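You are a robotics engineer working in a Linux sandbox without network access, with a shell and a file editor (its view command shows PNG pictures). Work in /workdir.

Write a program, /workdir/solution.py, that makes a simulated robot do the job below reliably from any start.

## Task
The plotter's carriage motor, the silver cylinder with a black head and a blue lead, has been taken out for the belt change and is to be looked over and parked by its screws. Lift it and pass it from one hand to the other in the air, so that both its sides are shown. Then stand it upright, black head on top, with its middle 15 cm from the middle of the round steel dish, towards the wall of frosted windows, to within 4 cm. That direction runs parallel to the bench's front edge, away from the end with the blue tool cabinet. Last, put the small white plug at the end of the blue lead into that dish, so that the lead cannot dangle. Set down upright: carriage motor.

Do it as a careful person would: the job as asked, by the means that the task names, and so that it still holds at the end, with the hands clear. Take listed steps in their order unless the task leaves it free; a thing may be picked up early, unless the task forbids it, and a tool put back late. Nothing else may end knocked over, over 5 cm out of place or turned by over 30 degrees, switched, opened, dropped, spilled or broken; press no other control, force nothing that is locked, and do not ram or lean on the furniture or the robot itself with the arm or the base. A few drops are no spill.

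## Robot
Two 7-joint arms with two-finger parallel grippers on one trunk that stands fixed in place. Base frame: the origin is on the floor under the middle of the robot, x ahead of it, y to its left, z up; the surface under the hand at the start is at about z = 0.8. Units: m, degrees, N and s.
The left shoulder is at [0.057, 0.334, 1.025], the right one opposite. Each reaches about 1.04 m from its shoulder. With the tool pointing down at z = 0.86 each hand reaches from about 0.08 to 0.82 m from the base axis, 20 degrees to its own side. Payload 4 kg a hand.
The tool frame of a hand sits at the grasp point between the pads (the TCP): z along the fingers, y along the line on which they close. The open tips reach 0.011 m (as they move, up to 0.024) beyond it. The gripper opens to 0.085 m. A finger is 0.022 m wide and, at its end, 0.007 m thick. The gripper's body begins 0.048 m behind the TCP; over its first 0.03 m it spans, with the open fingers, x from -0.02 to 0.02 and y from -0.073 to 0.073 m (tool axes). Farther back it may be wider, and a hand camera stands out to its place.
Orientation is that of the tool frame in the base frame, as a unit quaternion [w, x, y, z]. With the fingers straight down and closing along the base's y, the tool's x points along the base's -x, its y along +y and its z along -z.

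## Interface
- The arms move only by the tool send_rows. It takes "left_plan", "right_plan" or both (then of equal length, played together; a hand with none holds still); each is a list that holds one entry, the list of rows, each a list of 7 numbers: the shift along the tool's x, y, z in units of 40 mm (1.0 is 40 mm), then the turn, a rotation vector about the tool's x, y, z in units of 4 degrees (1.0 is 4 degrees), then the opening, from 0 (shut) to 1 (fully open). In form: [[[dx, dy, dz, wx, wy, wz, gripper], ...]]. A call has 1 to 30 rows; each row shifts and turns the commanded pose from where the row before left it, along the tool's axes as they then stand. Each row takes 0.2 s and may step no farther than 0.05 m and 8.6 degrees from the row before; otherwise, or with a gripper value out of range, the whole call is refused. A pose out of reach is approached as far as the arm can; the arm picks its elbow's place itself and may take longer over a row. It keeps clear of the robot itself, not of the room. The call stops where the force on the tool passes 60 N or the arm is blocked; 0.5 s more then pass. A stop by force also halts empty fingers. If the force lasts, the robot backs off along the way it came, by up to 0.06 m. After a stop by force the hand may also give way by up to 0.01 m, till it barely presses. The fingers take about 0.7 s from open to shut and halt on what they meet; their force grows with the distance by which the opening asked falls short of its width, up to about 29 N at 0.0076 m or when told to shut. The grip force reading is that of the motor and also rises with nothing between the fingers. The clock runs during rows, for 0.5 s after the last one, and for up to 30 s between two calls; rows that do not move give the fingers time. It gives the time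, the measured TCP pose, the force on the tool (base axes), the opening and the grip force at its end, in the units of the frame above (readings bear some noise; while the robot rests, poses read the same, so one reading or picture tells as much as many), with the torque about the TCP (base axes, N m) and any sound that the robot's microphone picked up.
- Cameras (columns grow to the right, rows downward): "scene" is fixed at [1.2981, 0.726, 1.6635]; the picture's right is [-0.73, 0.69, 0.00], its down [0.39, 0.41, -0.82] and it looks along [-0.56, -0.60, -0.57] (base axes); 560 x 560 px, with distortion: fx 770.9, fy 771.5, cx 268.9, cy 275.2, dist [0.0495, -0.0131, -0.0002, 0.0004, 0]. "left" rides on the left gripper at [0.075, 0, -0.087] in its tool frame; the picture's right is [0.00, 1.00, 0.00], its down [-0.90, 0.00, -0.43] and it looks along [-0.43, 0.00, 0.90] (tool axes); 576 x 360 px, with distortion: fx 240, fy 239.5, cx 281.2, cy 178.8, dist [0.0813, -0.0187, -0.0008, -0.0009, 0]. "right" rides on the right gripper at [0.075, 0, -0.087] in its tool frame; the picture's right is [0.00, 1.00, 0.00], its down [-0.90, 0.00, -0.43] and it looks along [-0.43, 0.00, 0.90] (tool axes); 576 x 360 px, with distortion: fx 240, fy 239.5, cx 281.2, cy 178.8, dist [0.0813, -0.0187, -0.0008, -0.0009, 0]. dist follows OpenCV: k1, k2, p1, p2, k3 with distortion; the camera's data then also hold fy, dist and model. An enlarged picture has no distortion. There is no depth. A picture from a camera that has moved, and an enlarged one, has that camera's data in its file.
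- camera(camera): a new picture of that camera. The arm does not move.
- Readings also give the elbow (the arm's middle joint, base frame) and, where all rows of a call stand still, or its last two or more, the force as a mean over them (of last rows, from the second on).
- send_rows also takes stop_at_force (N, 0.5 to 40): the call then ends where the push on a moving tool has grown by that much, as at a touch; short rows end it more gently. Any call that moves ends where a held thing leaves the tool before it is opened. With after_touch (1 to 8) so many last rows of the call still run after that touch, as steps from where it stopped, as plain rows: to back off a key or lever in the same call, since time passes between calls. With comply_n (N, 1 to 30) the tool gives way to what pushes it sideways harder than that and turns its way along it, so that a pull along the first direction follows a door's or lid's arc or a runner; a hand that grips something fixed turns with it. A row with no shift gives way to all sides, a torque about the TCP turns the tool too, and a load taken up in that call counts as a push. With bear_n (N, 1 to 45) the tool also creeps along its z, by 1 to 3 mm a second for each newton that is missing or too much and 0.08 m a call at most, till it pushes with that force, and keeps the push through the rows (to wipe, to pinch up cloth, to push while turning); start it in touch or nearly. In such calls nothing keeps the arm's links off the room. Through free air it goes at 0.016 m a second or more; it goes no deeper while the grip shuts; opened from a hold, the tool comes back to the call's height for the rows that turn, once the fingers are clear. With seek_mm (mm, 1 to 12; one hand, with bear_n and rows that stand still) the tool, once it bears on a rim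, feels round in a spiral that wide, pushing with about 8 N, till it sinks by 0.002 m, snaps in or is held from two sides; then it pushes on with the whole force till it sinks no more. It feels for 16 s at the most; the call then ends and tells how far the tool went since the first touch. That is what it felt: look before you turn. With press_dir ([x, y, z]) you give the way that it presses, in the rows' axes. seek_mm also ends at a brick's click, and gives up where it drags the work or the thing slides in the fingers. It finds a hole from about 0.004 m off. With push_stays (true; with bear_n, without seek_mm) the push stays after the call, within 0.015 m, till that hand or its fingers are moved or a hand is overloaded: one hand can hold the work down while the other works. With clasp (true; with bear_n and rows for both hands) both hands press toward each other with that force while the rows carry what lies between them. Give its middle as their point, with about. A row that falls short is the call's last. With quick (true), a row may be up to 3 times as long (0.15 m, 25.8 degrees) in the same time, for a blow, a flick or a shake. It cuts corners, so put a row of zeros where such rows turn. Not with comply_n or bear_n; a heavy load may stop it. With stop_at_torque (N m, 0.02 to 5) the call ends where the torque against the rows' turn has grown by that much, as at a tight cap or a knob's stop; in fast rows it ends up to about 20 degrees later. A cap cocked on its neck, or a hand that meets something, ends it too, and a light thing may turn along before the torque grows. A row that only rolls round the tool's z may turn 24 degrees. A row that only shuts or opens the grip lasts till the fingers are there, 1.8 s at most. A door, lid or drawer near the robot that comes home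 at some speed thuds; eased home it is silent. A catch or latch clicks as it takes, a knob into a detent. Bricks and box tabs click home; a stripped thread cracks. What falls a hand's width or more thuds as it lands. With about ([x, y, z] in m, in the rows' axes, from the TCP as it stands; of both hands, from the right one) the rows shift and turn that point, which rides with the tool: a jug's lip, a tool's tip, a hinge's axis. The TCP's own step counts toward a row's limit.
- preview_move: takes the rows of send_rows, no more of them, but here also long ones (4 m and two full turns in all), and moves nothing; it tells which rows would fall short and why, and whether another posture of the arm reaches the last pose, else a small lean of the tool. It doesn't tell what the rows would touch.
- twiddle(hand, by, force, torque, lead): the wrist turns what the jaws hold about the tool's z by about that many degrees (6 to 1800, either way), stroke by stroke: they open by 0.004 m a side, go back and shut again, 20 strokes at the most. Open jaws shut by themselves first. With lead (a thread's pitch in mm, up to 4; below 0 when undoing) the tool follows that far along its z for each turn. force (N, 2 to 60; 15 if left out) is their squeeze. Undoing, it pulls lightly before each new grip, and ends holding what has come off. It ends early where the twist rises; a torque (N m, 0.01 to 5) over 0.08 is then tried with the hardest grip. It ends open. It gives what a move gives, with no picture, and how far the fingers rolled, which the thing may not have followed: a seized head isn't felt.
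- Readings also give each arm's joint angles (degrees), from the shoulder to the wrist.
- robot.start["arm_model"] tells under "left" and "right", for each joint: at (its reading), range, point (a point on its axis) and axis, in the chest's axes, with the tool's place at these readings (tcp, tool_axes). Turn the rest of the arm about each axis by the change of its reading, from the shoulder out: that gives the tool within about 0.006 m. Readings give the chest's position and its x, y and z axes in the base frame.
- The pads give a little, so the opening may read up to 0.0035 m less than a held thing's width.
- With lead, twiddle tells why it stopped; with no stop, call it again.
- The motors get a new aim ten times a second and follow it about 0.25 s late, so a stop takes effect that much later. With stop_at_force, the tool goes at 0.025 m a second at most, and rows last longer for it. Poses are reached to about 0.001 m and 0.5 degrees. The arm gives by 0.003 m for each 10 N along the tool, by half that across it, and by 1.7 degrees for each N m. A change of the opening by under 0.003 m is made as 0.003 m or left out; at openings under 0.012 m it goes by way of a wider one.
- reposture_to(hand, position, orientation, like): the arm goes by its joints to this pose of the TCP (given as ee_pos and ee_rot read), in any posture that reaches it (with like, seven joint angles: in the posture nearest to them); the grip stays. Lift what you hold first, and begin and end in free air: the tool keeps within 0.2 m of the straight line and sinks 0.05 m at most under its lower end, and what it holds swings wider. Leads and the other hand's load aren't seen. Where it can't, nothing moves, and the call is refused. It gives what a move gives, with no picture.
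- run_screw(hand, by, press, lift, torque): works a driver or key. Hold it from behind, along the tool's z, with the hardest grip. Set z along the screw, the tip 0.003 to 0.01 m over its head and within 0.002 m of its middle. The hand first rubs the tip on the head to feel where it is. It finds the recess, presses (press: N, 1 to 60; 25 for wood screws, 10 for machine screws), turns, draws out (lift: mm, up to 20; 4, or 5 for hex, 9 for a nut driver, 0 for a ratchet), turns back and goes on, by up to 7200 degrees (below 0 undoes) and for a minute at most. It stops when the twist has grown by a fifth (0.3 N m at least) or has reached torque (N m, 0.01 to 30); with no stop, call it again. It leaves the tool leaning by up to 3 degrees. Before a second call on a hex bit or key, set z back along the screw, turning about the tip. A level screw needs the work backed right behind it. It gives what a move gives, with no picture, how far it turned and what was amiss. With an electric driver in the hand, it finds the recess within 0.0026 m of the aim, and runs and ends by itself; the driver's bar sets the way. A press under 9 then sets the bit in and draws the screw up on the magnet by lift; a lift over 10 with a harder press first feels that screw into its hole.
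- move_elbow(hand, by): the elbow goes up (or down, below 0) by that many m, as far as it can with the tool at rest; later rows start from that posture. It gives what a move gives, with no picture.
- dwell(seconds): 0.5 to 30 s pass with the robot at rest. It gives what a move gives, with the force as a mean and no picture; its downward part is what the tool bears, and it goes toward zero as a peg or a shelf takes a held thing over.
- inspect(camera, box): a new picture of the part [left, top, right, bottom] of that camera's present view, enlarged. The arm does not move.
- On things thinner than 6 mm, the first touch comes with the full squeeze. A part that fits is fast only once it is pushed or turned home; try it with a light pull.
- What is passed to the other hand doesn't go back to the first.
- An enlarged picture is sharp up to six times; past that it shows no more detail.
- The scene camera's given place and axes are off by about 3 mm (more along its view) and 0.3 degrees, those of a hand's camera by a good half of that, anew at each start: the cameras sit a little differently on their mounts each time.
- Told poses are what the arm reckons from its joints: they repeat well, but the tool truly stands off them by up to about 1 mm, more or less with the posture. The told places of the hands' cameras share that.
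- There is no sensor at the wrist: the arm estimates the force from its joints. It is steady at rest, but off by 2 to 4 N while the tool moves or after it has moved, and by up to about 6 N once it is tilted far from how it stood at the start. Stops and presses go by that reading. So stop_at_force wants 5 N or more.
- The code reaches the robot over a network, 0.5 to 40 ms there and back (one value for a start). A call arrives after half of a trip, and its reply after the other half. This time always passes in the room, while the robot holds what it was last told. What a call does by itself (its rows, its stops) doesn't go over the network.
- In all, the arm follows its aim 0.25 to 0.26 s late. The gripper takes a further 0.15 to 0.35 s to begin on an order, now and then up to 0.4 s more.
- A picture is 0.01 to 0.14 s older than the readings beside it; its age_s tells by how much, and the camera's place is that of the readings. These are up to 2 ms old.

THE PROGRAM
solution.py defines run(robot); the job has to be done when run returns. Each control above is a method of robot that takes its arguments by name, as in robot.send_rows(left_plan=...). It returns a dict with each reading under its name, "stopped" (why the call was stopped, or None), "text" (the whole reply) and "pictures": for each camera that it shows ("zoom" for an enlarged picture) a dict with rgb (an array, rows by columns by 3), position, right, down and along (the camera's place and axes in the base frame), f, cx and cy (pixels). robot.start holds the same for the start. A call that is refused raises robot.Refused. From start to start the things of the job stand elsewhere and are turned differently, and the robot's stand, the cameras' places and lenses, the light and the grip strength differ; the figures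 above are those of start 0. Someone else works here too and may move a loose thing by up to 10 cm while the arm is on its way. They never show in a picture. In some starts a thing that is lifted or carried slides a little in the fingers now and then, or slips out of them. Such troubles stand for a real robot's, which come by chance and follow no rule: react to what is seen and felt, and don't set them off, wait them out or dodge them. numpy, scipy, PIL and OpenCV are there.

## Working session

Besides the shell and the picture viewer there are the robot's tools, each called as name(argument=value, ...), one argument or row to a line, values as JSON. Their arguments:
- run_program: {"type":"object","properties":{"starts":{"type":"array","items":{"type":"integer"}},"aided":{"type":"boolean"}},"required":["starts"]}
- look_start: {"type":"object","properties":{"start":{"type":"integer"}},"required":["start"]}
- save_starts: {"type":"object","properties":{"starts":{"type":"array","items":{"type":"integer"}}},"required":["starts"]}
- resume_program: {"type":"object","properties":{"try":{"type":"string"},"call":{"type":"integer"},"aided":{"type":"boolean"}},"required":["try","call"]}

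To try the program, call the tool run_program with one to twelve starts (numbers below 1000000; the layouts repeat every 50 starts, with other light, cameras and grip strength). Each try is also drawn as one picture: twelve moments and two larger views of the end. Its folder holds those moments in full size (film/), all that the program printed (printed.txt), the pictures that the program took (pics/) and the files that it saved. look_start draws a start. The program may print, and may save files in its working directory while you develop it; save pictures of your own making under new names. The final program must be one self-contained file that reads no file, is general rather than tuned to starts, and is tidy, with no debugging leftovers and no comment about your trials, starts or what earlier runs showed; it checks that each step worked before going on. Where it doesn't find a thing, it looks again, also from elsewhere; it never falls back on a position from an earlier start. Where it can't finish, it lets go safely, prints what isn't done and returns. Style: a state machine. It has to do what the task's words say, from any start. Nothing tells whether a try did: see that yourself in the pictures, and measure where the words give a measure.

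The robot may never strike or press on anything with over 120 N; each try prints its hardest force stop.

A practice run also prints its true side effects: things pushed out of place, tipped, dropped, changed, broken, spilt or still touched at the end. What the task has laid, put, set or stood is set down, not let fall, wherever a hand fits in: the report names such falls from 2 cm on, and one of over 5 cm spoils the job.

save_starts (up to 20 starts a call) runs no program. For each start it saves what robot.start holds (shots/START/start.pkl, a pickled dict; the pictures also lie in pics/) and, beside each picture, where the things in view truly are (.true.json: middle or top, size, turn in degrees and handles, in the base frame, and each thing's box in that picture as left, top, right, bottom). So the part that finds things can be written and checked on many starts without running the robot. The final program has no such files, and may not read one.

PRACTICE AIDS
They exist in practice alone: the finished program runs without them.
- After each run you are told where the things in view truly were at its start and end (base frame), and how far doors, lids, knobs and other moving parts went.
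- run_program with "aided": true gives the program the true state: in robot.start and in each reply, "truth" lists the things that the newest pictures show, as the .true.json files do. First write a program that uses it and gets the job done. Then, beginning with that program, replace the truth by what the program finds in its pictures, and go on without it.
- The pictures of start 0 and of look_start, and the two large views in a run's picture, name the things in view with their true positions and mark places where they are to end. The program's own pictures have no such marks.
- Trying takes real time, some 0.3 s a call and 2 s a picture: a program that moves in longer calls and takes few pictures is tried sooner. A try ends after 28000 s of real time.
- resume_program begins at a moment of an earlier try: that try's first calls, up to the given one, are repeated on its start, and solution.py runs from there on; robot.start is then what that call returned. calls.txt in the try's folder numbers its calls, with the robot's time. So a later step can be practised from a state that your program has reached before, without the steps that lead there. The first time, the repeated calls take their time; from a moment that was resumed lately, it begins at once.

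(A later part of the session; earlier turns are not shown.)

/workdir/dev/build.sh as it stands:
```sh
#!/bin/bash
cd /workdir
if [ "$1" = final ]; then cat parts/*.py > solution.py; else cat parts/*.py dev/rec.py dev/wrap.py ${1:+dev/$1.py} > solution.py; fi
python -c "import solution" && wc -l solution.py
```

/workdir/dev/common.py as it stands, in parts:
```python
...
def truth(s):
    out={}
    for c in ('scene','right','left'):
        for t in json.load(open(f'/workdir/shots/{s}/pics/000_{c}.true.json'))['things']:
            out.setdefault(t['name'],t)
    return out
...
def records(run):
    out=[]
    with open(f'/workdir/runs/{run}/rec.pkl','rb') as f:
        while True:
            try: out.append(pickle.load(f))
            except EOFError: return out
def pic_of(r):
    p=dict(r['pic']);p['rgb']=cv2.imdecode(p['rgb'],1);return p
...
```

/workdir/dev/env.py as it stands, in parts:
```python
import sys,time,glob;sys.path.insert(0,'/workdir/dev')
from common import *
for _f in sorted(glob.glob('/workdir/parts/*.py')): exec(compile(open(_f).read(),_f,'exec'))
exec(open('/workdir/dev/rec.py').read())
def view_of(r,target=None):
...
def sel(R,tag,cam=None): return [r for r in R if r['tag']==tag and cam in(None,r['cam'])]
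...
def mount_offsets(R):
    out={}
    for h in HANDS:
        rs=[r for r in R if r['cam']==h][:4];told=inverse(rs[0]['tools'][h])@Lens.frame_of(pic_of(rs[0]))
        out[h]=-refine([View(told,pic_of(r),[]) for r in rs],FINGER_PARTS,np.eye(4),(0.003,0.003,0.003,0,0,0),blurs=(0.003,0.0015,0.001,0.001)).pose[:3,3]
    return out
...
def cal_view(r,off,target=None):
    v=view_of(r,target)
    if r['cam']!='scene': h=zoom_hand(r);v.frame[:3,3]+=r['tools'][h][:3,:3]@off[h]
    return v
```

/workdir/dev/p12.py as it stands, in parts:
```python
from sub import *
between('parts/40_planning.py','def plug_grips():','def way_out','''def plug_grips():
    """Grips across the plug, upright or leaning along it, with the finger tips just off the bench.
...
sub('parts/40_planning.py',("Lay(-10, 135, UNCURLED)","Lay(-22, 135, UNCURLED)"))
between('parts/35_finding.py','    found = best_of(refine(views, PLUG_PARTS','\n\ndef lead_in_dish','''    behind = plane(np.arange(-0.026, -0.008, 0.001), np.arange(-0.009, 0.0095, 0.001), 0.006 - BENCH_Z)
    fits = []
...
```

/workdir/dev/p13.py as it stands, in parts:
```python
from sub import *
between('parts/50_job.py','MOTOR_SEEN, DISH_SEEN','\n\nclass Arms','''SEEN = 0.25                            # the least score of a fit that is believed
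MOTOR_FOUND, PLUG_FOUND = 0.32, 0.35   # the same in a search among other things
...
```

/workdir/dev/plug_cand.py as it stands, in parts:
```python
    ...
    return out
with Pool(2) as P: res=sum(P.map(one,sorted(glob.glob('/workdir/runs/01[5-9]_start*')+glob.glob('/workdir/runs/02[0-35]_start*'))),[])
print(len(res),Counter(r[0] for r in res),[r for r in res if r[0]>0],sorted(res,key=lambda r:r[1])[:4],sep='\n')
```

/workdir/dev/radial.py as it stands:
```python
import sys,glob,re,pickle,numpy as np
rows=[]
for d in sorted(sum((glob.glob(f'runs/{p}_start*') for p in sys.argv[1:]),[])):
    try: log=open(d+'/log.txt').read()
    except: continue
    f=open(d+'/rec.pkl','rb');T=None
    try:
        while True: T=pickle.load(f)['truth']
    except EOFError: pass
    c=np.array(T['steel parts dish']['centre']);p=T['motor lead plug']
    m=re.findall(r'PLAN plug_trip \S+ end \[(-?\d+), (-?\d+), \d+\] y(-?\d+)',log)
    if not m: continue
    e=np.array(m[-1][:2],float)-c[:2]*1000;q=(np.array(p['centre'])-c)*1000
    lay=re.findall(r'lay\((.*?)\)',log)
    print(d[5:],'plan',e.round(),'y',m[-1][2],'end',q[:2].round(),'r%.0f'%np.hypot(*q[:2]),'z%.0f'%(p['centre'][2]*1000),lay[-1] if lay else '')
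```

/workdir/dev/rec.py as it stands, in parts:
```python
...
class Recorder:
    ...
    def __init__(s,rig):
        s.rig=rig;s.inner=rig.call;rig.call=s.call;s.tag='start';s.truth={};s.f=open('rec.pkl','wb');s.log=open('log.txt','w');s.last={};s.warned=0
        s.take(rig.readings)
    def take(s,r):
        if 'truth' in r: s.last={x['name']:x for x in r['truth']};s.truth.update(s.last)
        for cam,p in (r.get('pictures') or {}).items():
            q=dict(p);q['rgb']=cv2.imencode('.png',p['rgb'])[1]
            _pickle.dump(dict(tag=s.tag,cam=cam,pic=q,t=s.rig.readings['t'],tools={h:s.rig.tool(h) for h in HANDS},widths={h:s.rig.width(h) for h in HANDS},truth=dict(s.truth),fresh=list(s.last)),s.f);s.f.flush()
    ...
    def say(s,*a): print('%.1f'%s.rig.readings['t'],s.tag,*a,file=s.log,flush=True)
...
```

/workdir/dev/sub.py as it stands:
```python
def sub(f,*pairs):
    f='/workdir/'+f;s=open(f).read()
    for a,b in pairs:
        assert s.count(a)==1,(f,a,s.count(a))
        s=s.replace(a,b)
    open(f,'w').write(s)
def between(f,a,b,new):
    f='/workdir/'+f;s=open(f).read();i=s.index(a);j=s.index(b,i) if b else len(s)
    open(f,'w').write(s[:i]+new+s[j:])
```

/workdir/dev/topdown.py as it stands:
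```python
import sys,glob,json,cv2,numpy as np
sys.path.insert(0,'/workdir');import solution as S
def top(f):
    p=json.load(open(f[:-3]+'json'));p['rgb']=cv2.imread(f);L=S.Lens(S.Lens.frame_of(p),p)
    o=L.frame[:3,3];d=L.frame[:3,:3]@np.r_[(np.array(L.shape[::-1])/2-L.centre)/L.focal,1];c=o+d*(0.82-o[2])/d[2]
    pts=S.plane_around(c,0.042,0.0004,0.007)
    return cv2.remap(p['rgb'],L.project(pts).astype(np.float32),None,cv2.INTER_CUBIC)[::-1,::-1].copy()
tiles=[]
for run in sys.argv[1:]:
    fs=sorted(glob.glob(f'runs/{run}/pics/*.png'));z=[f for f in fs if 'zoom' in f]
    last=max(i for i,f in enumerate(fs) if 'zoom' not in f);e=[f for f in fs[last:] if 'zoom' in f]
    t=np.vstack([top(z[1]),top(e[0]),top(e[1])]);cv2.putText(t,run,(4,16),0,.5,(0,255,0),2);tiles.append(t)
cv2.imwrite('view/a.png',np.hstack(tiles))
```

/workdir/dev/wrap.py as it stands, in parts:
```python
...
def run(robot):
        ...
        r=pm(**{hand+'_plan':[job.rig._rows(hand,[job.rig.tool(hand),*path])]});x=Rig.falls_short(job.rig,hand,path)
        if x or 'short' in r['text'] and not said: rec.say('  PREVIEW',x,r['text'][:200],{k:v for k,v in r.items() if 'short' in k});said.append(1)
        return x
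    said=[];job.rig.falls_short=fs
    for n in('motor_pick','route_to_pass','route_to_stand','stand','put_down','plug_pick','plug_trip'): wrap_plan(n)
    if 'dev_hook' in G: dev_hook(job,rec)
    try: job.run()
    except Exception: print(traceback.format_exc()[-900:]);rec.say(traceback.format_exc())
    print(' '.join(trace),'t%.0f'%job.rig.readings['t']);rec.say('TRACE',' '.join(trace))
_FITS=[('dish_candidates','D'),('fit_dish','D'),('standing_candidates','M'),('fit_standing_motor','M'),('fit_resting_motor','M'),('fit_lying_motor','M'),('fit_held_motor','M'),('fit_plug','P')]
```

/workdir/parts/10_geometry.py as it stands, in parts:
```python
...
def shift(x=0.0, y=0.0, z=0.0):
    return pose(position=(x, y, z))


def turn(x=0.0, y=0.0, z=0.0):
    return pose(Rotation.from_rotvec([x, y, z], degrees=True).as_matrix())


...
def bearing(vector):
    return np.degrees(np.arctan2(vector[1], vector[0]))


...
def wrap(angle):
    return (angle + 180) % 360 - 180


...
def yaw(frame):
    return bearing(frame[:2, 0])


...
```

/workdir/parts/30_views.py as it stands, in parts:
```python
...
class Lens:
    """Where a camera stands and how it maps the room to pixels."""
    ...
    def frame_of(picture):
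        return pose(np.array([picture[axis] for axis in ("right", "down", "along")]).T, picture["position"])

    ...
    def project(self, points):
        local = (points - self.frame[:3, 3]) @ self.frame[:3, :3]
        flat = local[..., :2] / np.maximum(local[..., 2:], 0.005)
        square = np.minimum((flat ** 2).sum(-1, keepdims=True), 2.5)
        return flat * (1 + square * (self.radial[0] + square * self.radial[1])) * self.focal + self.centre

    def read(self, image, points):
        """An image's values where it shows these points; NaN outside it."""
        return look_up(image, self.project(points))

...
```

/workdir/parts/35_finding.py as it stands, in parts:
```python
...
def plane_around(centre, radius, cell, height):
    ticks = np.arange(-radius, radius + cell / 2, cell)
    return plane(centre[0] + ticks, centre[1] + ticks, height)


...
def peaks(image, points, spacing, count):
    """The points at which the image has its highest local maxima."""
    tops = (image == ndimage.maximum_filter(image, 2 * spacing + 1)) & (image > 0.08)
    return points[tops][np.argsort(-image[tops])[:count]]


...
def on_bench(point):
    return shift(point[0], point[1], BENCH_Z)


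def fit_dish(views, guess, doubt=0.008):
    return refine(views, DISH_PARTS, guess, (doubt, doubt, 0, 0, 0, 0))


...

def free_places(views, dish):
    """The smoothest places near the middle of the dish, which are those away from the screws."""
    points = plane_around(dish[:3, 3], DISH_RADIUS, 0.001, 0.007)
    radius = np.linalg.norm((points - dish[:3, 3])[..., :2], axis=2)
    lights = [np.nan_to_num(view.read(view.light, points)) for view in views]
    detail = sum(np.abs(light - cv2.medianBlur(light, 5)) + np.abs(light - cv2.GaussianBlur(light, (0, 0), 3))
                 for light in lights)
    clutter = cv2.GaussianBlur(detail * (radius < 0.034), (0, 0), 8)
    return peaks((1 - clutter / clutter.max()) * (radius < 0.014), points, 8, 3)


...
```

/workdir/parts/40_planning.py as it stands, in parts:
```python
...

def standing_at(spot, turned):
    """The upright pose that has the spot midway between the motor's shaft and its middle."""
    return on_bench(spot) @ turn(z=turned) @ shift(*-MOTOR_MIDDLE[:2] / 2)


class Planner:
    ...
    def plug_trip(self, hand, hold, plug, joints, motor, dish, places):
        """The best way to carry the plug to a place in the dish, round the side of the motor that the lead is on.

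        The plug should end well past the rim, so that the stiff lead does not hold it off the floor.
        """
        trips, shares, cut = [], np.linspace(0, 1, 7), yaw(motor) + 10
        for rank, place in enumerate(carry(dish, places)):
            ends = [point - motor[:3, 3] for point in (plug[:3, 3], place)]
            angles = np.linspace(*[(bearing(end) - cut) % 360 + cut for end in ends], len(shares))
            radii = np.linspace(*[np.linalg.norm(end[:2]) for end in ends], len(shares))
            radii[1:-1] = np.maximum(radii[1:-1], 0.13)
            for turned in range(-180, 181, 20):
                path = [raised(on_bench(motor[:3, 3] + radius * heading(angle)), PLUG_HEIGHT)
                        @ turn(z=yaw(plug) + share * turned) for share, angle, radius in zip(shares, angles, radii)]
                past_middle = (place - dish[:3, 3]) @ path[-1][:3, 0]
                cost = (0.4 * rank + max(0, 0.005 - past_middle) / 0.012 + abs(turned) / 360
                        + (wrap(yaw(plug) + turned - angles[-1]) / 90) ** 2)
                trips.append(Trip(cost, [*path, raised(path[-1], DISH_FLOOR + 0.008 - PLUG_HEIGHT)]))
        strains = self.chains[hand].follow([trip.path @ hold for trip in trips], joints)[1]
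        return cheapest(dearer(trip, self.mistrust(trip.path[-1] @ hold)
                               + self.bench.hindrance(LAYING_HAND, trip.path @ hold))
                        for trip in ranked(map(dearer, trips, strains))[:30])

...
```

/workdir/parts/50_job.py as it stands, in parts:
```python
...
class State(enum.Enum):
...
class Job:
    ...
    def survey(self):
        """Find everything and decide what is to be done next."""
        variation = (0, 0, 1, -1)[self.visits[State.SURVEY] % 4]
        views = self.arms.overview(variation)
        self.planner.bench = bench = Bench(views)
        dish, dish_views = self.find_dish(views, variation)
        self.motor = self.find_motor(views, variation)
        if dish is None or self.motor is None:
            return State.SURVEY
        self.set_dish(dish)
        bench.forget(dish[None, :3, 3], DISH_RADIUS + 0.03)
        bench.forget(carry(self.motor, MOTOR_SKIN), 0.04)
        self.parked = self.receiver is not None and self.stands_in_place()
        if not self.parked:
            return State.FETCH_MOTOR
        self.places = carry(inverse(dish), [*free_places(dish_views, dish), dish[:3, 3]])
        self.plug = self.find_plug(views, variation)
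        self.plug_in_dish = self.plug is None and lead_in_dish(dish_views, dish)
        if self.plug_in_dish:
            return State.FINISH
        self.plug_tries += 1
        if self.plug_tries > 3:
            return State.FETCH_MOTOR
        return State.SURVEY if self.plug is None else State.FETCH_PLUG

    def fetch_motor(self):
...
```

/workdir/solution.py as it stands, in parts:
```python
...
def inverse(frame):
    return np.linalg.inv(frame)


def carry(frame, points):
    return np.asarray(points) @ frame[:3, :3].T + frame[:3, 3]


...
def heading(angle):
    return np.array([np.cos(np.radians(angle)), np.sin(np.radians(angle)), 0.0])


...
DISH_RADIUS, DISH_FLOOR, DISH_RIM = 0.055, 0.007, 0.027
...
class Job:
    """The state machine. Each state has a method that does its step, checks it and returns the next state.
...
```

View /workdir/view/a.png

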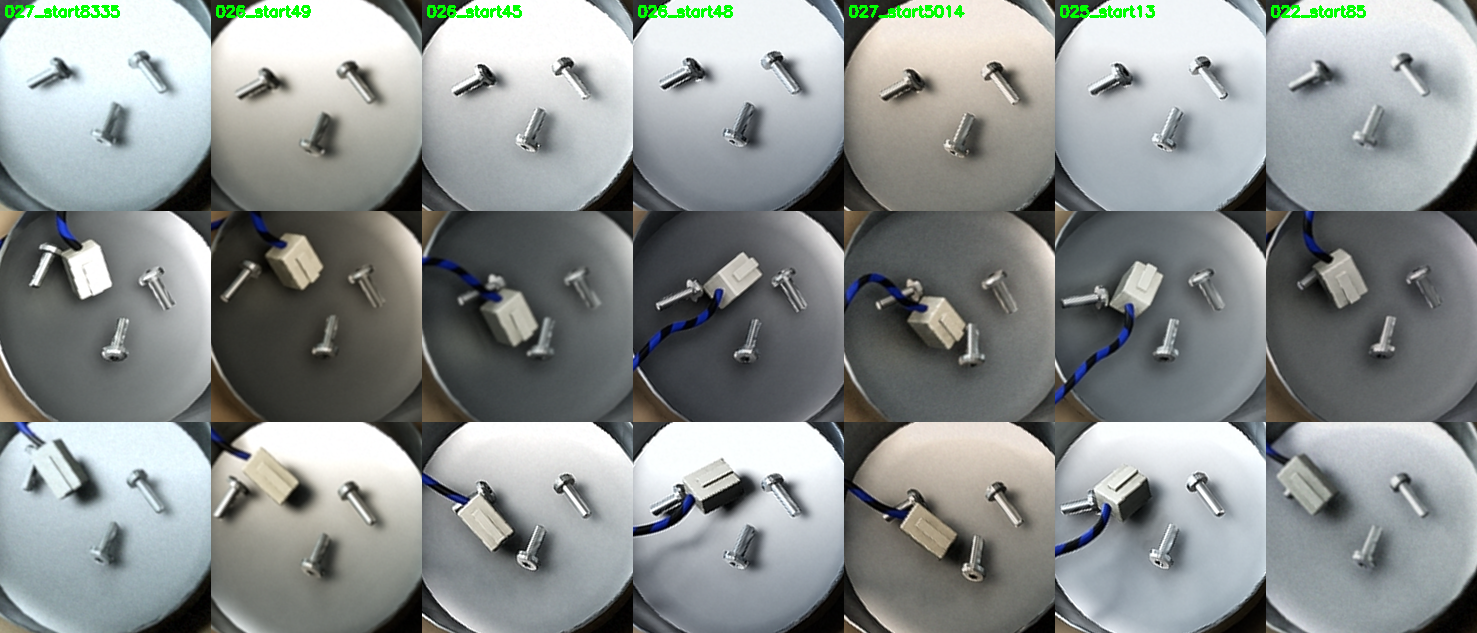

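```bash
cd /workdir; cp solution.py dev/final_v2.py; cat > dev/probe_tail.py <<'E'


def run(robot):
    job = Job(robot) if "arm_model" in robot.start and "left" in robot.start.get("pictures", {}) else None
    for cam in ("left", "right", "scene"):
        r = robot.camera(camera=cam)
        for x in r.get("truth", []):
            if x["name"] == "cover screw": print(cam, x["centre"], x["yaw"], x["tilt"])
    for cam in ("left", "right"):
        r = robot.inspect(camera=cam, box=[200, 80, 360, 180])
        for x in r.get("truth", []):
            if x["name"] == "cover screw": print("zoom", cam, x["centre"], x["yaw"], x["tilt"])
E
cat parts/*.py dev/probe_tail.py > solution.py; sed -n 138,146p runs/027_start8335/calls.txt
```

```text
138 223.4 s camera
139 223.4 s camera
140 225.6 s send_rows
141 225.6 s camera
142 225.6 s camera
143 228.6 s send_rows
144 228.6 s inspect
145 228.7 s inspect
146 234.6 s send_rows
```

```bash
cd /workdir; sed -i '/job = Job(robot) if/d' dev/probe_tail.py; cat parts/*.py dev/probe_tail.py > solution.py; tail -12 solution.py | head -4
```

```text
    Job(robot).run()


def run(robot):
```

resume_program(
  try="027_start8335",
  call=145,
  aided=true,
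)

```text
start 8335: the program ran to its end; ended at 229 s after 5 calls; force stops 0; side effects: none; picture: runs/028_start8335/film.png
truly, at the start (base frame, m): carriage motor middle [0.819, 0.026, 0.859], turned 93.0 degrees; service bench top [0.72, 0.07, 0.8], turned -90.0 degrees; motor lead plug middle [0.749, 0.175, 0.806], turned 90.0 degrees; steel parts dish middle [0.58, -0.08, 0.813], turned -90.0 degrees; cover screw middle [0.57, -0.083, 0.807], turned -135.0 degrees; cover screw middle [0.59, -0.099, 0.807], turned 100.0 degrees; cover screw middle [0.589, -0.058, 0.807], turned -130.0 degrees; star screwdriver middle [0.534, -0.35, 0.813], turned -90.0 degrees; foam swab middle [0.695, -0.242, 0.806], turned -87.0 degrees; felt oiler middle [0.678, -0.405, 0.807], turned -87.0 degrees; tension spring middle [0.779, 0.037, 0.912], turned 93.0 degrees; right bench drawer middle [0.56, -0.351, 0.691], slid to 0.0 (shut 0.0, open 0.33); rear mount screw middle [0.803, 0.001, 0.908], turned 93.0 degrees
truly, at the end (base frame, m): carriage motor middle [0.576, 0.08, 0.859], turned 59.0 degrees; service bench top [0.72, 0.07, 0.8], turned -90.0 degrees; motor lead plug middle [0.596, -0.066, 0.815], turned 114.0 degrees; steel parts dish middle [0.58, -0.08, 0.813], turned -90.0 degrees; tension spring middle [0.55, 0.112, 0.912], turned 59.0 degrees; rear mount screw middle [0.549, 0.068, 0.908], turned 59.0 degrees; motor pulley middle [0.583, 0.064, 0.92], turned to -0.0 degrees (shut 0.0, open 360.0); right mount screw middle [0.586, 0.083, 0.908], turned 59.0 degrees; left mount screw middle [0.577, 0.042, 0.908], turned 59.0 degrees; motor lead middle [0.61, -0.035, 0.818]; star screwdriver middle [0.534, -0.35, 0.813],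 turned -90.0 degrees; cover screw middle [0.57, -0.083, 0.807], turned -135.0 degrees; cover screw middle [0.599, -0.053, 0.807], turned -113.0 degrees; cover screw middle [0.59, -0.099, 0.807], turned 100.0 degrees; foam swab middle [0.695, -0.242, 0.806], turned -87.0 degrees; middle bench drawer middle [0.56, 0.07, 0.691], slid to 0.0 (shut 0.0, open 0.33)
truly, parts that move: right bench drawer slides from 0 (shut) to 330 (open) mm: 0 at the start, 0 to 0 on the way, 0 at the end; motor pulley turns from 0 (shut) to 360 (open) degrees: -0 at the start, -0 to -0 on the way, -0 at the end; volts dial turns from 0 (shut) to 240 (open) degrees: 0 at the start, 0 to 0 on the way, 0 at the end; middle bench drawer slides from 0 (shut) to 330 (open) mm: 0 at the start, 0 to 0 on the way, 0 at the end; tester power switch turns from -12 (shut) to 12 (open) degrees: -12 at the start, -12 to -12 on the way, -12 at the end
left [0.57, -0.083, 0.807] -135.0 80
left [0.599, -0.053, 0.807] -113.0 80
left [0.59, -0.099, 0.807] 100.0 80
right [0.57, -0.083, 0.807] -135.0 80
right [0.599, -0.053, 0.807] -113.0 80
right [0.59, -0.099, 0.807] 100.0 80
scene [0.57, -0.083, 0.807] -135.0 80
scene [0.599, -0.053, 0.807] -113.0 80
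scene [0.59, -0.099, 0.807] 100.0 80
zoom left [0.57, -0.083, 0.807] -135.0 80
zoom left [0.599, -0.053, 0.807] -113.0 80
zoom left [0.59, -0.099, 0.807] 100.0 80
zoom right [0.57, -0.083, 0.807] -135.0 80
zoom right [0.599, -0.053, 0.807] -113.0 80
zoom right [0.59, -0.099, 0.807] 100.0 80
```

```bash
cd /workdir; cp dev/final_v2.py solution.py; cp -r parts dev/parts_v2; python - <<'E'
import sys;sys.path.insert(0,'dev')
from sub import sub,between
sub('parts/35_finding.py',
('''def free_places(views, dish):
    """The smoothest places near the middle of the dish, which are those away from the screws."""
''','''def free_places(views, dish, entry):
    """The places on the floor of the dish that are smoothest, and so free of screws.

    The lead crosses the rim at the entry and may draw the plug towards it, so that way has to be free too.
    """
'''),
('''    clutter = cv2.GaussianBlur(detail * (radius < 0.034), (0, 0), 8)
    return peaks((1 - clutter / clutter.max()) * (radius < 0.014), points, 8, 3)
''','''    clutter = cv2.GaussianBlur(detail * (radius < 0.034), (0, 0), 6)
    pull = (entry - points)[..., :2].transpose(2, 0, 1) / np.linalg.norm(entry - points, axis=2)
    swept = np.max([ndimage.map_coordinates(clutter, np.indices(clutter.shape) + cells * pull, order=1)
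                    for cells in range(-4, 25, 4)], axis=0)
    return peaks((1 - swept / clutter.max() - 5 * radius) * (radius < 0.021), points, 8, 2)
'''))
E
cd dev; cat > places.py <<'E'
from env import *
import os
tiles=[]
for d in sorted(glob.glob('/workdir/runs/02[235]_start*')):
    run=os.path.basename(d);R=records(run);off=mount_offsets(R);S=[r for r in sel(R,'survey2') if r['cam']=='zoom'][:2]
    D=on_bench(S[0]['truth']['steel parts dish']['centre']);V=[cal_view(r,off,D[:3,3]) for r in S];D=fit_dish(V,D).pose
    print(run[4:].ljust(10),*[str((carry(inverse(D),free_places(V,D,D[:3,3]+DISH_RADIUS*heading(a)))[:,:2]*1000).round().astype(int).tolist()).ljust(24) for a in (45,135)])
E
timeout 550 python places.py
```

```text
start1003  [[20, 1], [0, -13]]      [[-12, 17], [2, 4]]     
start1055  [[20, 3], [-20, 3]]      [[-12, 17], [4, 2]]     
start1106  [[20, 1], [0, -13]]      [[-12, 17], [1, 4]]     
start1209  [[20, 2], [-1, -13]]     [[-12, 17], [1, 4]]     
start1311  [[20, -1], [0, -13]]     [[-12, 17], [2, 3]]     
start137   [[20, 1], [-1, -13]]     [[-12, 17], [2, 4]]     
start188   [[20, 2], [0, -13]]      [[-12, 17], [4, 2]]     
start85    [[20, 1], [0, -13]]      [[-12, 17], [4, 2]]     
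start2000  [[20, -2], [-1, -13]]    [[-12, 17], [2, 3]]     
start2051  [[20, 1], [0, -13]]      [[-12, 17], [1, 4]]     
start2107  [[20, 0], [0, -11]]      [[-12, 17], [3, 5]]     
start2165  [[20, 0], [-1, -14]]     [[-12, 17], [1, 3]]     
start2219  [[20, 1], [0, -13]]      [[-12, 17], [1, 4]]     
start2274  [[20, 1], [-1, -13]]     [[-12, 17], [2, 3]]     
start2329  [[20, -1], [-2, -14]]    [[-12, 17], [2, 3]]     
start2380  [[20, 1], [-1, -13]]     [[-12, 17], [2, 4]]     
start13    [[20, 0], [-3, -16]]     [[-12, 17], [1, 3]]     
start1311  [[20, 0], [0, -13]]      [[-12, 17], [2, 3]]     
start2000  [[20, -1], [-1, -13]]    [[-12, 17], [2, 3]]     
start2165  [[20, 1], [0, -13]]      [[-12, 17], [2, 4]]     
start40    [[20, 0], [0, -14]]      [[-12, 17], [2, 3]]     
start41    [[20, 1], [-1, -12]]     [[-12, 17], [2, 4]]     
```

```bash
cd /workdir; python - <<'E'
import sys;sys.path.insert(0,'dev')
from sub import sub,between
sub('parts/35_finding.py',("(radius < 0.021), points, 8, 2)","(radius < 0.02), points, 8, 2)"))
sub('parts/40_planning.py',
('''def standing_at(spot, turned):''','''def round_motor(point, motor):
    """The bearing of a point from the motor, counted without a jump on the side where the lead leaves."""
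    cut = yaw(motor) + 10
    return (bearing(point - motor[:3, 3]) - cut) % 360 + cut


def lead_entry(plug, motor, dish):
    """Where the lead will cross the rim of the dish: towards the motor, on the side that the plug comes round."""
    side = np.sign(round_motor(dish[:3, 3], motor) - round_motor(plug[:3, 3], motor))
    return dish[:3, 3] + DISH_RADIUS * heading(bearing(motor[:3, 3] - dish[:3, 3]) + 45 * side)


def standing_at(spot, turned):'''),
('''        trips, shares, cut = [], np.linspace(0, 1, 7), yaw(motor) + 10
''','''        trips, shares = [], np.linspace(0, 1, 7)
'''),
('''            ends = [point - motor[:3, 3] for point in (plug[:3, 3], place)]
            angles = np.linspace(*[(bearing(end) - cut) % 360 + cut for end in ends], len(shares))
            radii = np.linspace(*[np.linalg.norm(end[:2]) for end in ends], len(shares))
''','''            ends = plug[:3, 3], place
            angles = np.linspace(*[round_motor(end, motor) for end in ends], len(shares))
            radii = np.linspace(*[np.linalg.norm((end - motor[:3, 3])[:2]) for end in ends], len(shares))
'''),
("cost = (0.4 * rank + max","cost = (1.5 * rank + max"))
sub('parts/50_job.py',
('''        self.places = carry(inverse(dish), [*free_places(dish_views, dish), dish[:3, 3]])
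''',''),
('''        return State.SURVEY if self.plug is None else State.FETCH_PLUG
''','''        if self.plug is None:
            return State.SURVEY
        free = free_places(dish_views, dish, lead_entry(self.plug, self.motor, dish))
        self.places = carry(inverse(dish), [*free, dish[:3, 3]])
        return State.FETCH_PLUG
'''))
E
cat >> dev/wrap.py <<'E'
E
python - <<'E'
import sys;sys.path.insert(0,'/workdir/dev')
from sub import sub
sub('/workdir/dev/rec.py',("        if 'truth' in r: s.last=","        for x in r.get('truth',[]):\n            if x['name']=='cover screw' and 'steel parts dish' in s.truth:\n                d=(np.array(x['centre'])-s.truth['steel parts dish']['centre'])[:2]*1000;k=int(np.argmin(np.linalg.norm(d-[(-10,-3),(10,-19),(9,22)],axis=1)));s.screws[k]=(d.round().tolist(),x['yaw'])\n        if 'truth' in r: s.last="),
("s.last={};","s.last={};s.screws={};"))
sub('/workdir/dev/wrap.py',("rec.say('TRACE'","rec.say('SCREWS',sorted(rec.screws.items()));rec.say('TRACE'"))
E
dev/build.sh
```

```text
1658 solution.pyTraceback (most recent call last):
  File "<stdin>", line 3, in <module>
  File "/workdir/dev/sub.py", line 2, in sub
    f='/workdir/'+f;s=open(f).read()
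                      ~~~~^^^
FileNotFoundError: [Errno 2] No such file or directory: '/workdir//workdir/dev/rec.py'
```

run_program(
  starts=[8335,49,13,5014,1209,137],
  aided=true,
)

```text
start 8335: the program ran to its end; ended at 258 s after 167 calls; force stops 0; side effects: none; picture: runs/029_start8335/film.png
truly, at the start (base frame, m): carriage motor middle [0.819, 0.026, 0.859], turned 93.0 degrees; service bench top [0.72, 0.07, 0.8], turned -90.0 degrees; motor lead plug middle [0.749, 0.175, 0.806], turned 90.0 degrees; steel parts dish middle [0.58, -0.08, 0.813], turned -90.0 degrees; cover screw middle [0.57, -0.083, 0.807], turned -135.0 degrees; cover screw middle [0.59, -0.099, 0.807], turned 100.0 degrees; cover screw middle [0.589, -0.058, 0.807], turned -130.0 degrees; star screwdriver middle [0.534, -0.35, 0.813], turned -90.0 degrees; foam swab middle [0.695, -0.242, 0.806], turned -87.0 degrees; felt oiler middle [0.678, -0.405, 0.807], turned -87.0 degrees; tension spring middle [0.779, 0.037, 0.912], turned 93.0 degrees; right bench drawer middle [0.56, -0.351, 0.691], slid to 0.0 (shut 0.0, open 0.33); rear mount screw middle [0.803, 0.001, 0.908], turned 93.0 degrees
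truly, at the end (base frame, m): carriage motor middle [0.574, 0.071, 0.859], turned 61.0 degrees; service bench top [0.72, 0.07, 0.8], turned -90.0 degrees; motor lead plug middle [0.582, -0.071, 0.818], turned 124.0 degrees; steel parts dish middle [0.58, -0.08, 0.813], turned -90.0 degrees; star screwdriver middle [0.534, -0.35, 0.813], turned -90.0 degrees
truly, parts that move: right bench drawer slides from 0 (shut) to 330 (open) mm: 0 at the start, 0 to 0 on the way, 0 at the end; motor pulley turns from 0 (shut) to 360 (open) degrees: -0 at the start, -0 to -0 on the way, 0 at the end; middle bench drawer slides from 0 (shut) to 330 (open) mm: 0 at the start, 0 to 0 on the way, 0 at the end; volts dial turns from 0 (shut) to 240 (open) degrees: 0 at the start, 0 to 0 on the way, 0 at the end; tester power switch turns from -12 (shut) to 12 (open) degrees: -12 at the start, -12 to -12 on the way, -12 at the end
s fm cm pm cm pm sm s fp lp s f t258

start 49: the program ran to its end; ended at 262 s after 158 calls; force stops 0; side effects: none; picture: runs/029_start49/film.png
truly, at the start (base frame, m): carriage motor middle [0.849, -0.048, 0.859], turned 168.0 degrees; service bench top [0.77, 0.02, 0.8], turned -90.0 degrees; motor lead plug middle [1.015, 0.075, 0.806], turned -13.0 degrees; steel parts dish middle [0.63, -0.13, 0.813], turned -90.0 degrees; cover screw middle [0.62, -0.133, 0.807], turned -135.0 degrees; cover screw middle [0.64, -0.149, 0.807], turned 100.0 degrees; cover screw middle [0.639, -0.108, 0.807], turned -130.0 degrees; star screwdriver middle [0.584, -0.4, 0.813], turned -90.0 degrees
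truly, at the end (base frame, m): carriage motor middle [0.622, 0.014, 0.859], turned 151.0 degrees; service bench top [0.77, 0.02, 0.8], turned -90.0 degrees; motor lead plug middle [0.656, -0.124, 0.814], turned 155.0 degrees; steel parts dish middle [0.63, -0.13, 0.813], turned -90.0 degrees; star screwdriver middle [0.584, -0.4, 0.813], turned -90.0 degrees
truly, parts that move: motor pulley turns from 0 (shut) to 360 (open) degrees: -0 at the start, -0 to -0 on the way, -0 at the end; volts dial turns from 0 (shut) to 240 (open) degrees: 0 at the start, 0 to 0 on the way, 0 at the end; tester power switch turns from -12 (shut) to 12 (open) degrees: -12 at the start, -12 to -12 on the way, -12 at the end; middle bench drawer slides from 0 (shut) to 330 (open) mm: 0 at the start, 0 to 0 on the way, 0 at the end; right bench drawer slides from 0 (shut) to 330 (open) mm: 0 at the start, 0 to 0 on the way, 0 at the end
s fm cm pm sm s fp lp s f t262

start 13: the program ran to its end; ended at 250 s after 166 calls; force stops 0; side effects: none; picture: runs/029_start13/film.png
truly, at the start (base frame, m): carriage motor middle [0.677, 0.002, 0.859], turned -2.0 degrees; service bench top [0.72, -0.03, 0.8], turned -90.0 degrees; motor lead plug middle [0.749, 0.075, 0.806], turned 90.0 degrees; steel parts dish middle [0.58, -0.18, 0.813], turned -90.0 degrees; rear mount screw middle [0.653, 0.019, 0.908], turned -2.0 degrees; left mount screw middle [0.644, -0.017, 0.908], turned -2.0 degrees; motor pulley middle [0.666, -0.012, 0.92], turned to -0.0 degrees (shut 0.0, open 360.0); tension spring middle [0.692, 0.04, 0.912], turned -2.0 degrees; right mount screw middle [0.684, -0.006, 0.908], turned -2.0 degrees; cover screw middle [0.57, -0.183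, 0.807], turned -135.0 degrees; cover screw middle [0.589, -0.158, 0.807], turned -130.0 degrees; cover screw middle [0.59, -0.199, 0.807], turned 100.0 degrees; motor lead middle [0.717, 0.022, 0.803]; sponge middle [0.735, 0.25, 0.816]; middle bench drawer middle [0.56, -0.03, 0.691], slid to 0.0 (shut 0.0, open 0.33)
truly, at the end (base frame, m): carriage motor middle [0.573, -0.024, 0.859], turned 34.0 degrees; service bench top [0.72, -0.03, 0.8], turned -90.0 degrees; motor lead plug middle [0.573, -0.164, 0.813], turned 161.0 degrees; steel parts dish middle [0.58, -0.18, 0.813], turned -90.0 degrees; star screwdriver middle [0.534, -0.45, 0.813], turned -90.0 degrees; felt oiler middle [0.678, -0.505, 0.807], turned -87.0 degrees
truly, parts that move: motor pulley turns from 0 (shut) to 360 (open) degrees: -0 at the start, -0 to -0 on the way, -0 at the end; middle bench drawer slides from 0 (shut) to 330 (open) mm: 0 at the start, 0 to 0 on the way, 0 at the end; volts dial turns from 0 (shut) to 240 (open) degrees: 0 at the start, 0 to 0 on the way, 0 at the end; tester power switch turns from -12 (shut) to 12 (open) degrees: -12 at the start, -12 to -12 on the way, -12 at the end; left bench drawer slides from 0 (shut) to 330 (open) mm: 0 at the start, 0 to 0 on the way, 0 at the end; right bench drawer slides from 0 (shut) to 330 (open) mm: 0 at the start, 0 to 0 on the way, 0 at the end
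s fm cm pm cm pm sm s fp lp s f t250

start 5014: the program ran to its end; ended at 249 s after 159 calls; force stops 0; side effects: none; picture: runs/029_start5014/film.png
truly, at the start (base frame, m): carriage motor middle [0.793, -0.017, 0.859], turned 75.0 degrees; service bench top [0.72, 0.02, 0.8], turned -90.0 degrees; motor lead plug middle [0.749, 0.125, 0.806], turned 90.0 degrees; steel parts dish middle [0.58, -0.13, 0.813], turned -90.0 degrees; cover screw middle [0.57, -0.133, 0.807], turned -135.0 degrees; cover screw middle [0.59, -0.149, 0.807], turned 100.0 degrees; cover screw middle [0.589, -0.108, 0.807], turned -130.0 degrees; sponge middle [0.735, 0.3, 0.816]; star screwdriver middle [0.534, -0.4, 0.813], turned -90.0 degrees; tension spring middle [0.76, 0.006, 0.912], turned 75.0 degrees; foam swab middle [0.695, -0.292, 0.806], turned -87.0 degrees; rear mount screw middle [0.771, -0.036, 0.908], turned 75.0 degrees; left bench drawer middle [0.56, 0.441, 0.691], slid to 0.0 (shut 0.0, open 0.33); motor pulley middle [0.805, -0.03, 0.92], turned to -0.0 degrees (shut 0.0, open 360.0); right mount screw middle [0.803, -0.011, 0.908], turned 75.0 degrees; middle bench drawer middle [0.56, 0.02, 0.691], slid to 0.0 (shut 0.0, open 0.33)
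truly, at the end (base frame, m): carriage motor middle [0.582, 0.027, 0.859], turned 29.0 degrees; service bench top [0.72, 0.02, 0.8], turned -90.0 degrees; motor lead plug middle [0.572, -0.116, 0.813], turned 140.0 degrees; steel parts dish middle [0.58, -0.13, 0.813], turned -90.0 degrees; star screwdriver middle [0.534, -0.4, 0.813], turned -90.0 degrees
truly, parts that move: left bench drawer slides from 0 (shut) to 330 (open) mm: 0 at the start, 0 to 0 on the way, 0 at the end; motor pulley turns from 0 (shut) to 360 (open) degrees: -0 at the start, -0 to -0 on the way, -0 at the end; middle bench drawer slides from 0 (shut) to 330 (open) mm: 0 at the start, 0 to 0 on the way, 0 at the end; volts dial turns from 0 (shut) to 240 (open) degrees: 0 at the start, 0 to 0 on the way, 0 at the end; tester power switch turns from -12 (shut) to 12 (open) degrees: -12 at the start, -12 to -12 on the way, -12 at the end; right bench drawer slides from 0 (shut) to 330 (open) mm: 0 at the start, 0 to 0 on the way, 0 at the end
s fm cm pm sm s fp lp s f t249

start 1209: the program ran to its end; ended at 267 s after 158 calls; force stops 0; side effects: none; picture: runs/029_start1209/film.png
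truly, at the start (base frame, m): carriage motor middle [0.783, -0.129, 0.859], turned 10.0 degrees; service bench top [0.72, -0.03, 0.8], turned -90.0 degrees; motor lead plug middle [0.678, -0.306, 0.806], turned -170.0 degrees; steel parts dish middle [0.58, -0.18, 0.813], turned -90.0 degrees; star screwdriver middle [0.534, -0.45, 0.813], turned -90.0 degrees; cover screw middle [0.57, -0.183, 0.807], turned -135.0 degrees; cover screw middle [0.59, -0.199, 0.807], turned 100.0 degrees; cover screw middle [0.589, -0.158, 0.807], turned -130.0 degrees; rear mount screw middle [0.757, -0.117, 0.908], turned 10.0 degrees; tension spring middle [0.79, -0.089, 0.912], turned 10.0 degrees; foam swab middle [0.695, -0.342, 0.806], turned -87.0 degrees; left mount screw middle [0.756, -0.155, 0.908], turned 10.0 degrees; motor pulley middle [0.776, -0.145, 0.92], turned to -0.0 degrees (shut 0.0, open 360.0); felt oiler middle [0.678, -0.505, 0.807], turned -87.0 degrees; sponge middle [0.735, 0.25, 0.816]
truly, at the end (base frame, m): carriage motor middle [0.585, -0.026, 0.859], turned -13.0 degrees; service bench top [0.72, -0.03, 0.8], turned -90.0 degrees; motor lead plug middle [0.577, -0.155, 0.815], turned -74.0 degrees; steel parts dish middle [0.58, -0.18, 0.813], turned -90.0 degrees; star screwdriver middle [0.534, -0.45, 0.813], turned -90.0 degrees; felt oiler middle [0.678, -0.505, 0.807], turned -87.0 degrees
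truly, parts that move: motor pulley turns from 0 (shut) to 360 (open) degrees: -0 at the start, -0 to -0 on the way, -0 at the end; volts dial turns from 0 (shut) to 240 (open) degrees: 0 at the start, 0 to 0 on the way, 0 at the end; tester power switch turns from -12 (shut) to 12 (open) degrees: -12 at the start, -12 to -12 on the way, -12 at the end; middle bench drawer slides from 0 (shut) to 330 (open) mm: 0 at the start, 0 to 0 on the way, 0 at the end; left bench drawer slides from 0 (shut) to 330 (open) mm: 0 at the start, 0 to 0 on the way, 0 at the end
s fm cm pm sm s fp lp s f t267

start 137: the program ran to its end; ended at 263 s after 158 calls; force stops 0; side effects: none; picture: runs/029_start137/film.png
truly, at the start (base frame, m): carriage motor middle [0.792, -0.013, 0.859], turned 107.0 degrees; service bench top [0.72, 0.02, 0.8], turned -90.0 degrees; motor lead plug middle [0.749, 0.125, 0.806], turned 90.0 degrees; steel parts dish middle [0.58, -0.13, 0.813], turned -90.0 degrees; cover screw middle [0.57, -0.133, 0.807], turned -135.0 degrees; cover screw middle [0.59, -0.149, 0.807], turned 100.0 degrees; cover screw middle [0.589, -0.108, 0.807], turned -130.0 degrees; star screwdriver middle [0.534, -0.4, 0.813], turned -90.0 degrees; sponge middle [0.735, 0.3, 0.816]; foam swab middle [0.695, -0.292, 0.806], turned -87.0 degrees; tension spring middle [0.752, -0.012, 0.912], turned 107.0 degrees
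truly, at the end (base frame, m): carriage motor middle [0.575, 0.027, 0.859], turned 59.0 degrees; service bench top [0.72, 0.02, 0.8], turned -90.0 degrees; motor lead plug middle [0.606, -0.12, 0.813], turned -150.0 degrees; steel parts dish middle [0.58, -0.13, 0.813], turned -90.0 degrees; star screwdriver middle [0.534, -0.4, 0.813], turned -90.0 degrees; felt oiler middle [0.678, -0.455, 0.807], turned -87.0 degrees
truly, parts that move: motor pulley turns from 0 (shut) to 360 (open) degrees: -0 at the start, -0 to 0.1 on the way, 0.1 at the end; volts dial turns from 0 (shut) to 240 (open) degrees: 0 at the start, 0 to 0 on the way, 0 at the end; middle bench drawer slides from 0 (shut) to 330 (open) mm: 0 at the start, 0 to 0 on the way, 0 at the end; tester power switch turns from -12 (shut) to 12 (open) degrees: -12 at the start, -12 to -12 on the way, -12 at the end
s fm cm pm sm s fp lp s f t263
```

```bash
cd /workdir; python dev/radial.py 029; sed -i 's|t=np.vstack(\[top(z\[1\]),top(e\[0\]),top(e\[1\])\])|t=np.vstack([top(z[0]),top(e[0])])|' dev/topdown.py; python dev/topdown.py 029_start{8335,49,13,5014,1209,137}
```

```text
029_start1209 plan [-11.  15.] y -133 end [-3. 25.] r25 z815 112, -10, 165
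029_start13 plan [-11.  16.] y -130 end [-7. 16.] r17 z813 112, 35, 80
029_start137 plan [18.  0.] y -75 end [26. 10.] r28 z813 -35, 65, 260
029_start49 plan [19.  1.] y -75 end [26.  6.] r27 z814 -22, 135, 165
029_start5014 plan [-9. 17.] y -167 end [-8. 14.] r16 z813 112, 35, 80
029_start8335 plan [-21.   4.] y -147 end [2. 9.] r9 z818 -35, 65, 260
```

View /workdir/view/a.png

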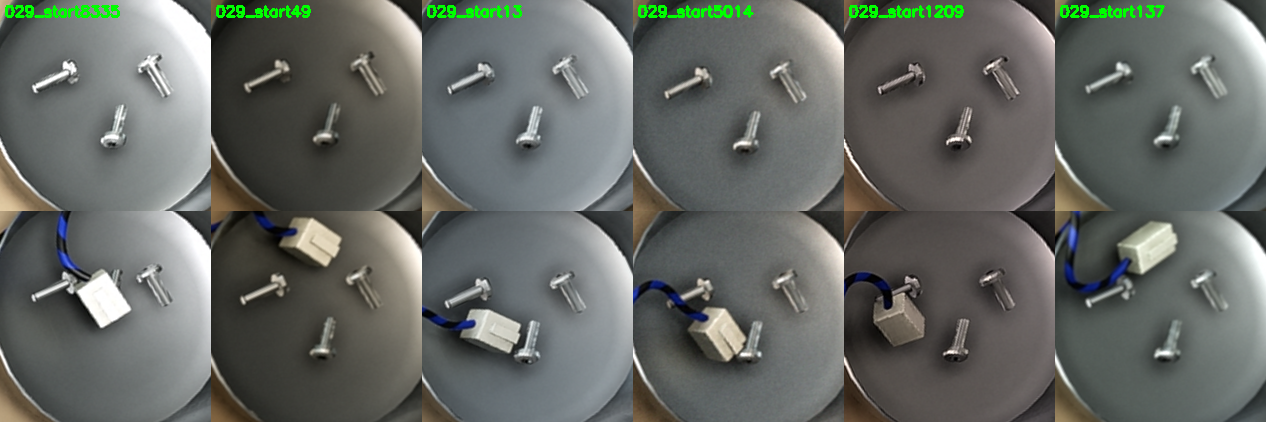

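```bash
cd /workdir; for r in 029_start8335 029_start137 022_start85 021_start35 022_start137; do echo $r; grep "fetch_plug1\|lay_plug1" runs/$r/log.txt | grep -v "POSTURE" | sed -n '1p;3p;5p' | cut -c1-110; done; cd dev; python - <<'E'
from env import *
items=[]
for run in('029_start8335','029_start137'):
    R=records(run)
    for tag,i in(('survey2',3),('survey3',3)):
        r=sel(R,tag)[i];t=r['truth'];D=np.array(t['steel parts dish']['centre']);p=pic_of(r);L=Lens(Lens.frame_of(p),p)
        pts=plane_around(D+(0.05,0.07,0),0.17,0.001,0.005)
        items.append(cv2.remap(p['rgb'],L.project(pts).astype(np.float32),None,cv2.INTER_CUBIC)[::-1,::-1,::-1])
cv2.imwrite('/workdir/view/a.png',np.hstack(items))
E
```

```text
029_start8335
168.3 fetch_plug1   PLAN plug_pick 3.1 left az180 p60
184.7 fetch_plug1    fit_plug 0.67 [747, -23, 800] y132 t0 err(-0,0,0 t0 y94)
190.8 lay_plug1    dish_candidates 0.34 [578, -81, 800] y0 t0 err(-2,-1,0 t0 y0)
029_start137
167.6 fetch_plug1   PLAN plug_pick 3.4 right az-155 p75
192.1 fetch_plug1    fit_plug 0.68 [736, -74, 800] y104 t0 err(0,-1,0 t0 y84)
198.0 lay_plug1    dish_candidates 0.30 [1001, -139, 800] y0 t0 err(421,-9,0 t0 y0)
022_start85
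175.0 fetch_plug1   PLAN plug_pick 3.0 left az180 p75
192.4 fetch_plug1    fit_plug 0.67 [736, -21, 800] y127 t0 err(-1,-0,0 t0 y89)
198.6 lay_plug1    dish_candidates 0.31 [575, -75, 800] y0 t0 err(-5,5,0 t0 y0)
021_start35
167.1 fetch_plug1   PLAN plug_pick 4.9 left az180 p60
192.4 fetch_plug1    fit_plug 0.67 [775, 65, 800] y99 t0 err(0,1,0 t0 y85)
198.6 lay_plug1    dish_candidates 0.34 [580, -84, 800] y0 t0 err(-0,-4,0 t0 y0)
022_start137
173.2 fetch_plug1   PLAN plug_pick 5.0 left az180 p60
195.8 fetch_plug1    fit_plug 0.67 [733, -77, 800] y113 t0 err(-0,0,0 t0 y94)
202.1 lay_plug1    dish_candidates 0.34 [580, -131, 800] y0 t0 err(0,-1,0 t0 y0)
```

View /workdir/view/a.png

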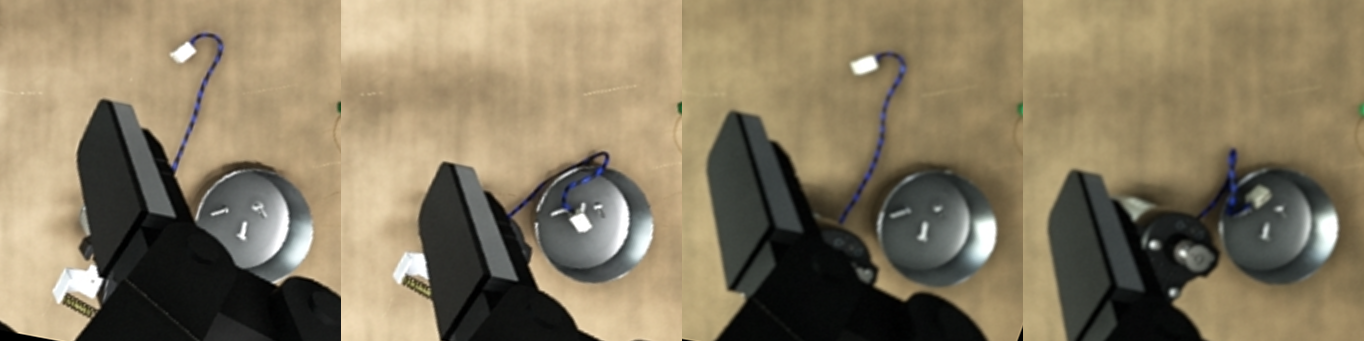

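```bash
cd /workdir/dev; cat > wind.py <<'E'
from env import *
import re,os
rows=[]
for d in sorted(glob.glob('/workdir/runs/01[5-9]_start*')+glob.glob('/workdir/runs/0[23]*_start*')):
    try: L=open(d+'/log.txt').read()
    except: continue
    for m in re.finditer(r'fit_plug \S+ \[(-?\d+), (-?\d+), \d+\] y(-?\d+)[^\n]*\n(?:[^\n]*POSTURE[^\n]*\n)?[^\n]*-> LAY_PLUG[^\n]*true M \[(-?\d+), (-?\d+), \d+\] y(-?\d+)(?:[^\n]*\n){1,12}?[^\n]*PLAN plug_trip (\S+) end \[(-?\d+), (-?\d+), \d+\] y(-?\d+)(?:[^\n]*\n){1,3}?[^\n]*lay_plug\d -> SURVEY[^\n]*P \[(\S+), (\S+), (\S+)\]',L):
        px,py,y0,mx,my,myaw,c,ex,ey,y1,fx,fy,fz=map(float,m.groups())
        M=shift(mx/1e3,my/1e3,.8)@turn(z=myaw);a0=round_motor(np.array([px,py,800])/1e3,M);a1=round_motor(np.array([ex,ey,800])/1e3,M)
        t=wrap(y1-y0);rel0=wrap(y0-a0);drag=np.hypot(fx*1e3-ex,fy*1e3-ey)
        if drag<60: rows.append((round(rel0+t-(a1-a0)),round(rel0),round(t),round(drag),round(fz*1e3),os.path.basename(d)[2:].replace('_start',':')))
rows.sort();print('rel1/rel0/turn/drag/z');print(' | '.join('%d/%d/%d d%d z%d'%(r[0],r[1],r[2],r[3],r[4]-800) for r in rows))
a=np.array([r[:4] for r in rows]);w=(abs(a[:,0])>180)
print('wound',w.sum(),a[w,3].mean(),a[w,3].max(),'not',(~w).sum(),a[~w,3].mean(),a[~w,3].max())
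E
python wind.py
```

```text
rel1/rel0/turn/drag/z
-402/-67/-179 d13 z15 | -357/-91/-99 d8 z15 | -352/-121/-60 d8 z16 | -346/-19/-159 d9 z14 | -342/-24/-159 d9 z13 | -341/-88/-99 d15 z13 | -339/-3/-179 d1 z23 | -334/-81/-99 d3 z15 | -334/-65/-99 d17 z14 | -333/-85/-79 d12 z16 | -331/-46/-119 d7 z13 | -328/-99/-79 d10 z14 | -327/-76/-99 d9 z14 | -300/-74/-59 d8 z16 | -73/80/0 d3 z13 | -69/8/81 d2 z13 | -56/81/20 d7 z14 | -53/44/61 d4 z14 | -50/63/41 d4 z14 | -39/81/40 d4 z13 | -22/-84/-20 d4 z13 | -15/-99/0 d10 z15 | -3/78/100 d19 z17 | 5/55/-99 d14 z11 | 8/133/-179 d13 z13 | 11/-70/20 d9 z14 | 11/10/-60 d4 z14 | 23/78/120 d15 z13 | 25/21/-60 d3 z14 | 27/-61/40 d6 z15 | 29/-54/0 d13 z14 | 33/70/-99 d9 z12 | 37/-48/20 d3 z14 | 42/-30/0 d6 z14 | 43/-29/0 d2 z14 | 44/30/-59 d5 z14 | 46/-58/20 d1 z11 | 46/-45/20 d8 z12 | 46/20/-40 d9 z14 | 47/30/-59 d5 z14 | 49/40/-59 d16 z14 | 52/-36/20 d11 z13 | 52/18/-39 d12 z13 | 52/27/-59 d7 z15 | 53/-57/20 d10 z10 | 53/90/-119 d7 z14 | 76/11/0 d7 z12 | 78/21/-19 d18 z13 | 79/0/0 d23 z12 | 239/98/40 d10 z14 | 250/144/40 d14 z14 | 307/155/81 d27 z15 | 313/157/81 d24 z18
wound 18 11.333333333333334 27 not 35 8.371428571428572 23
```

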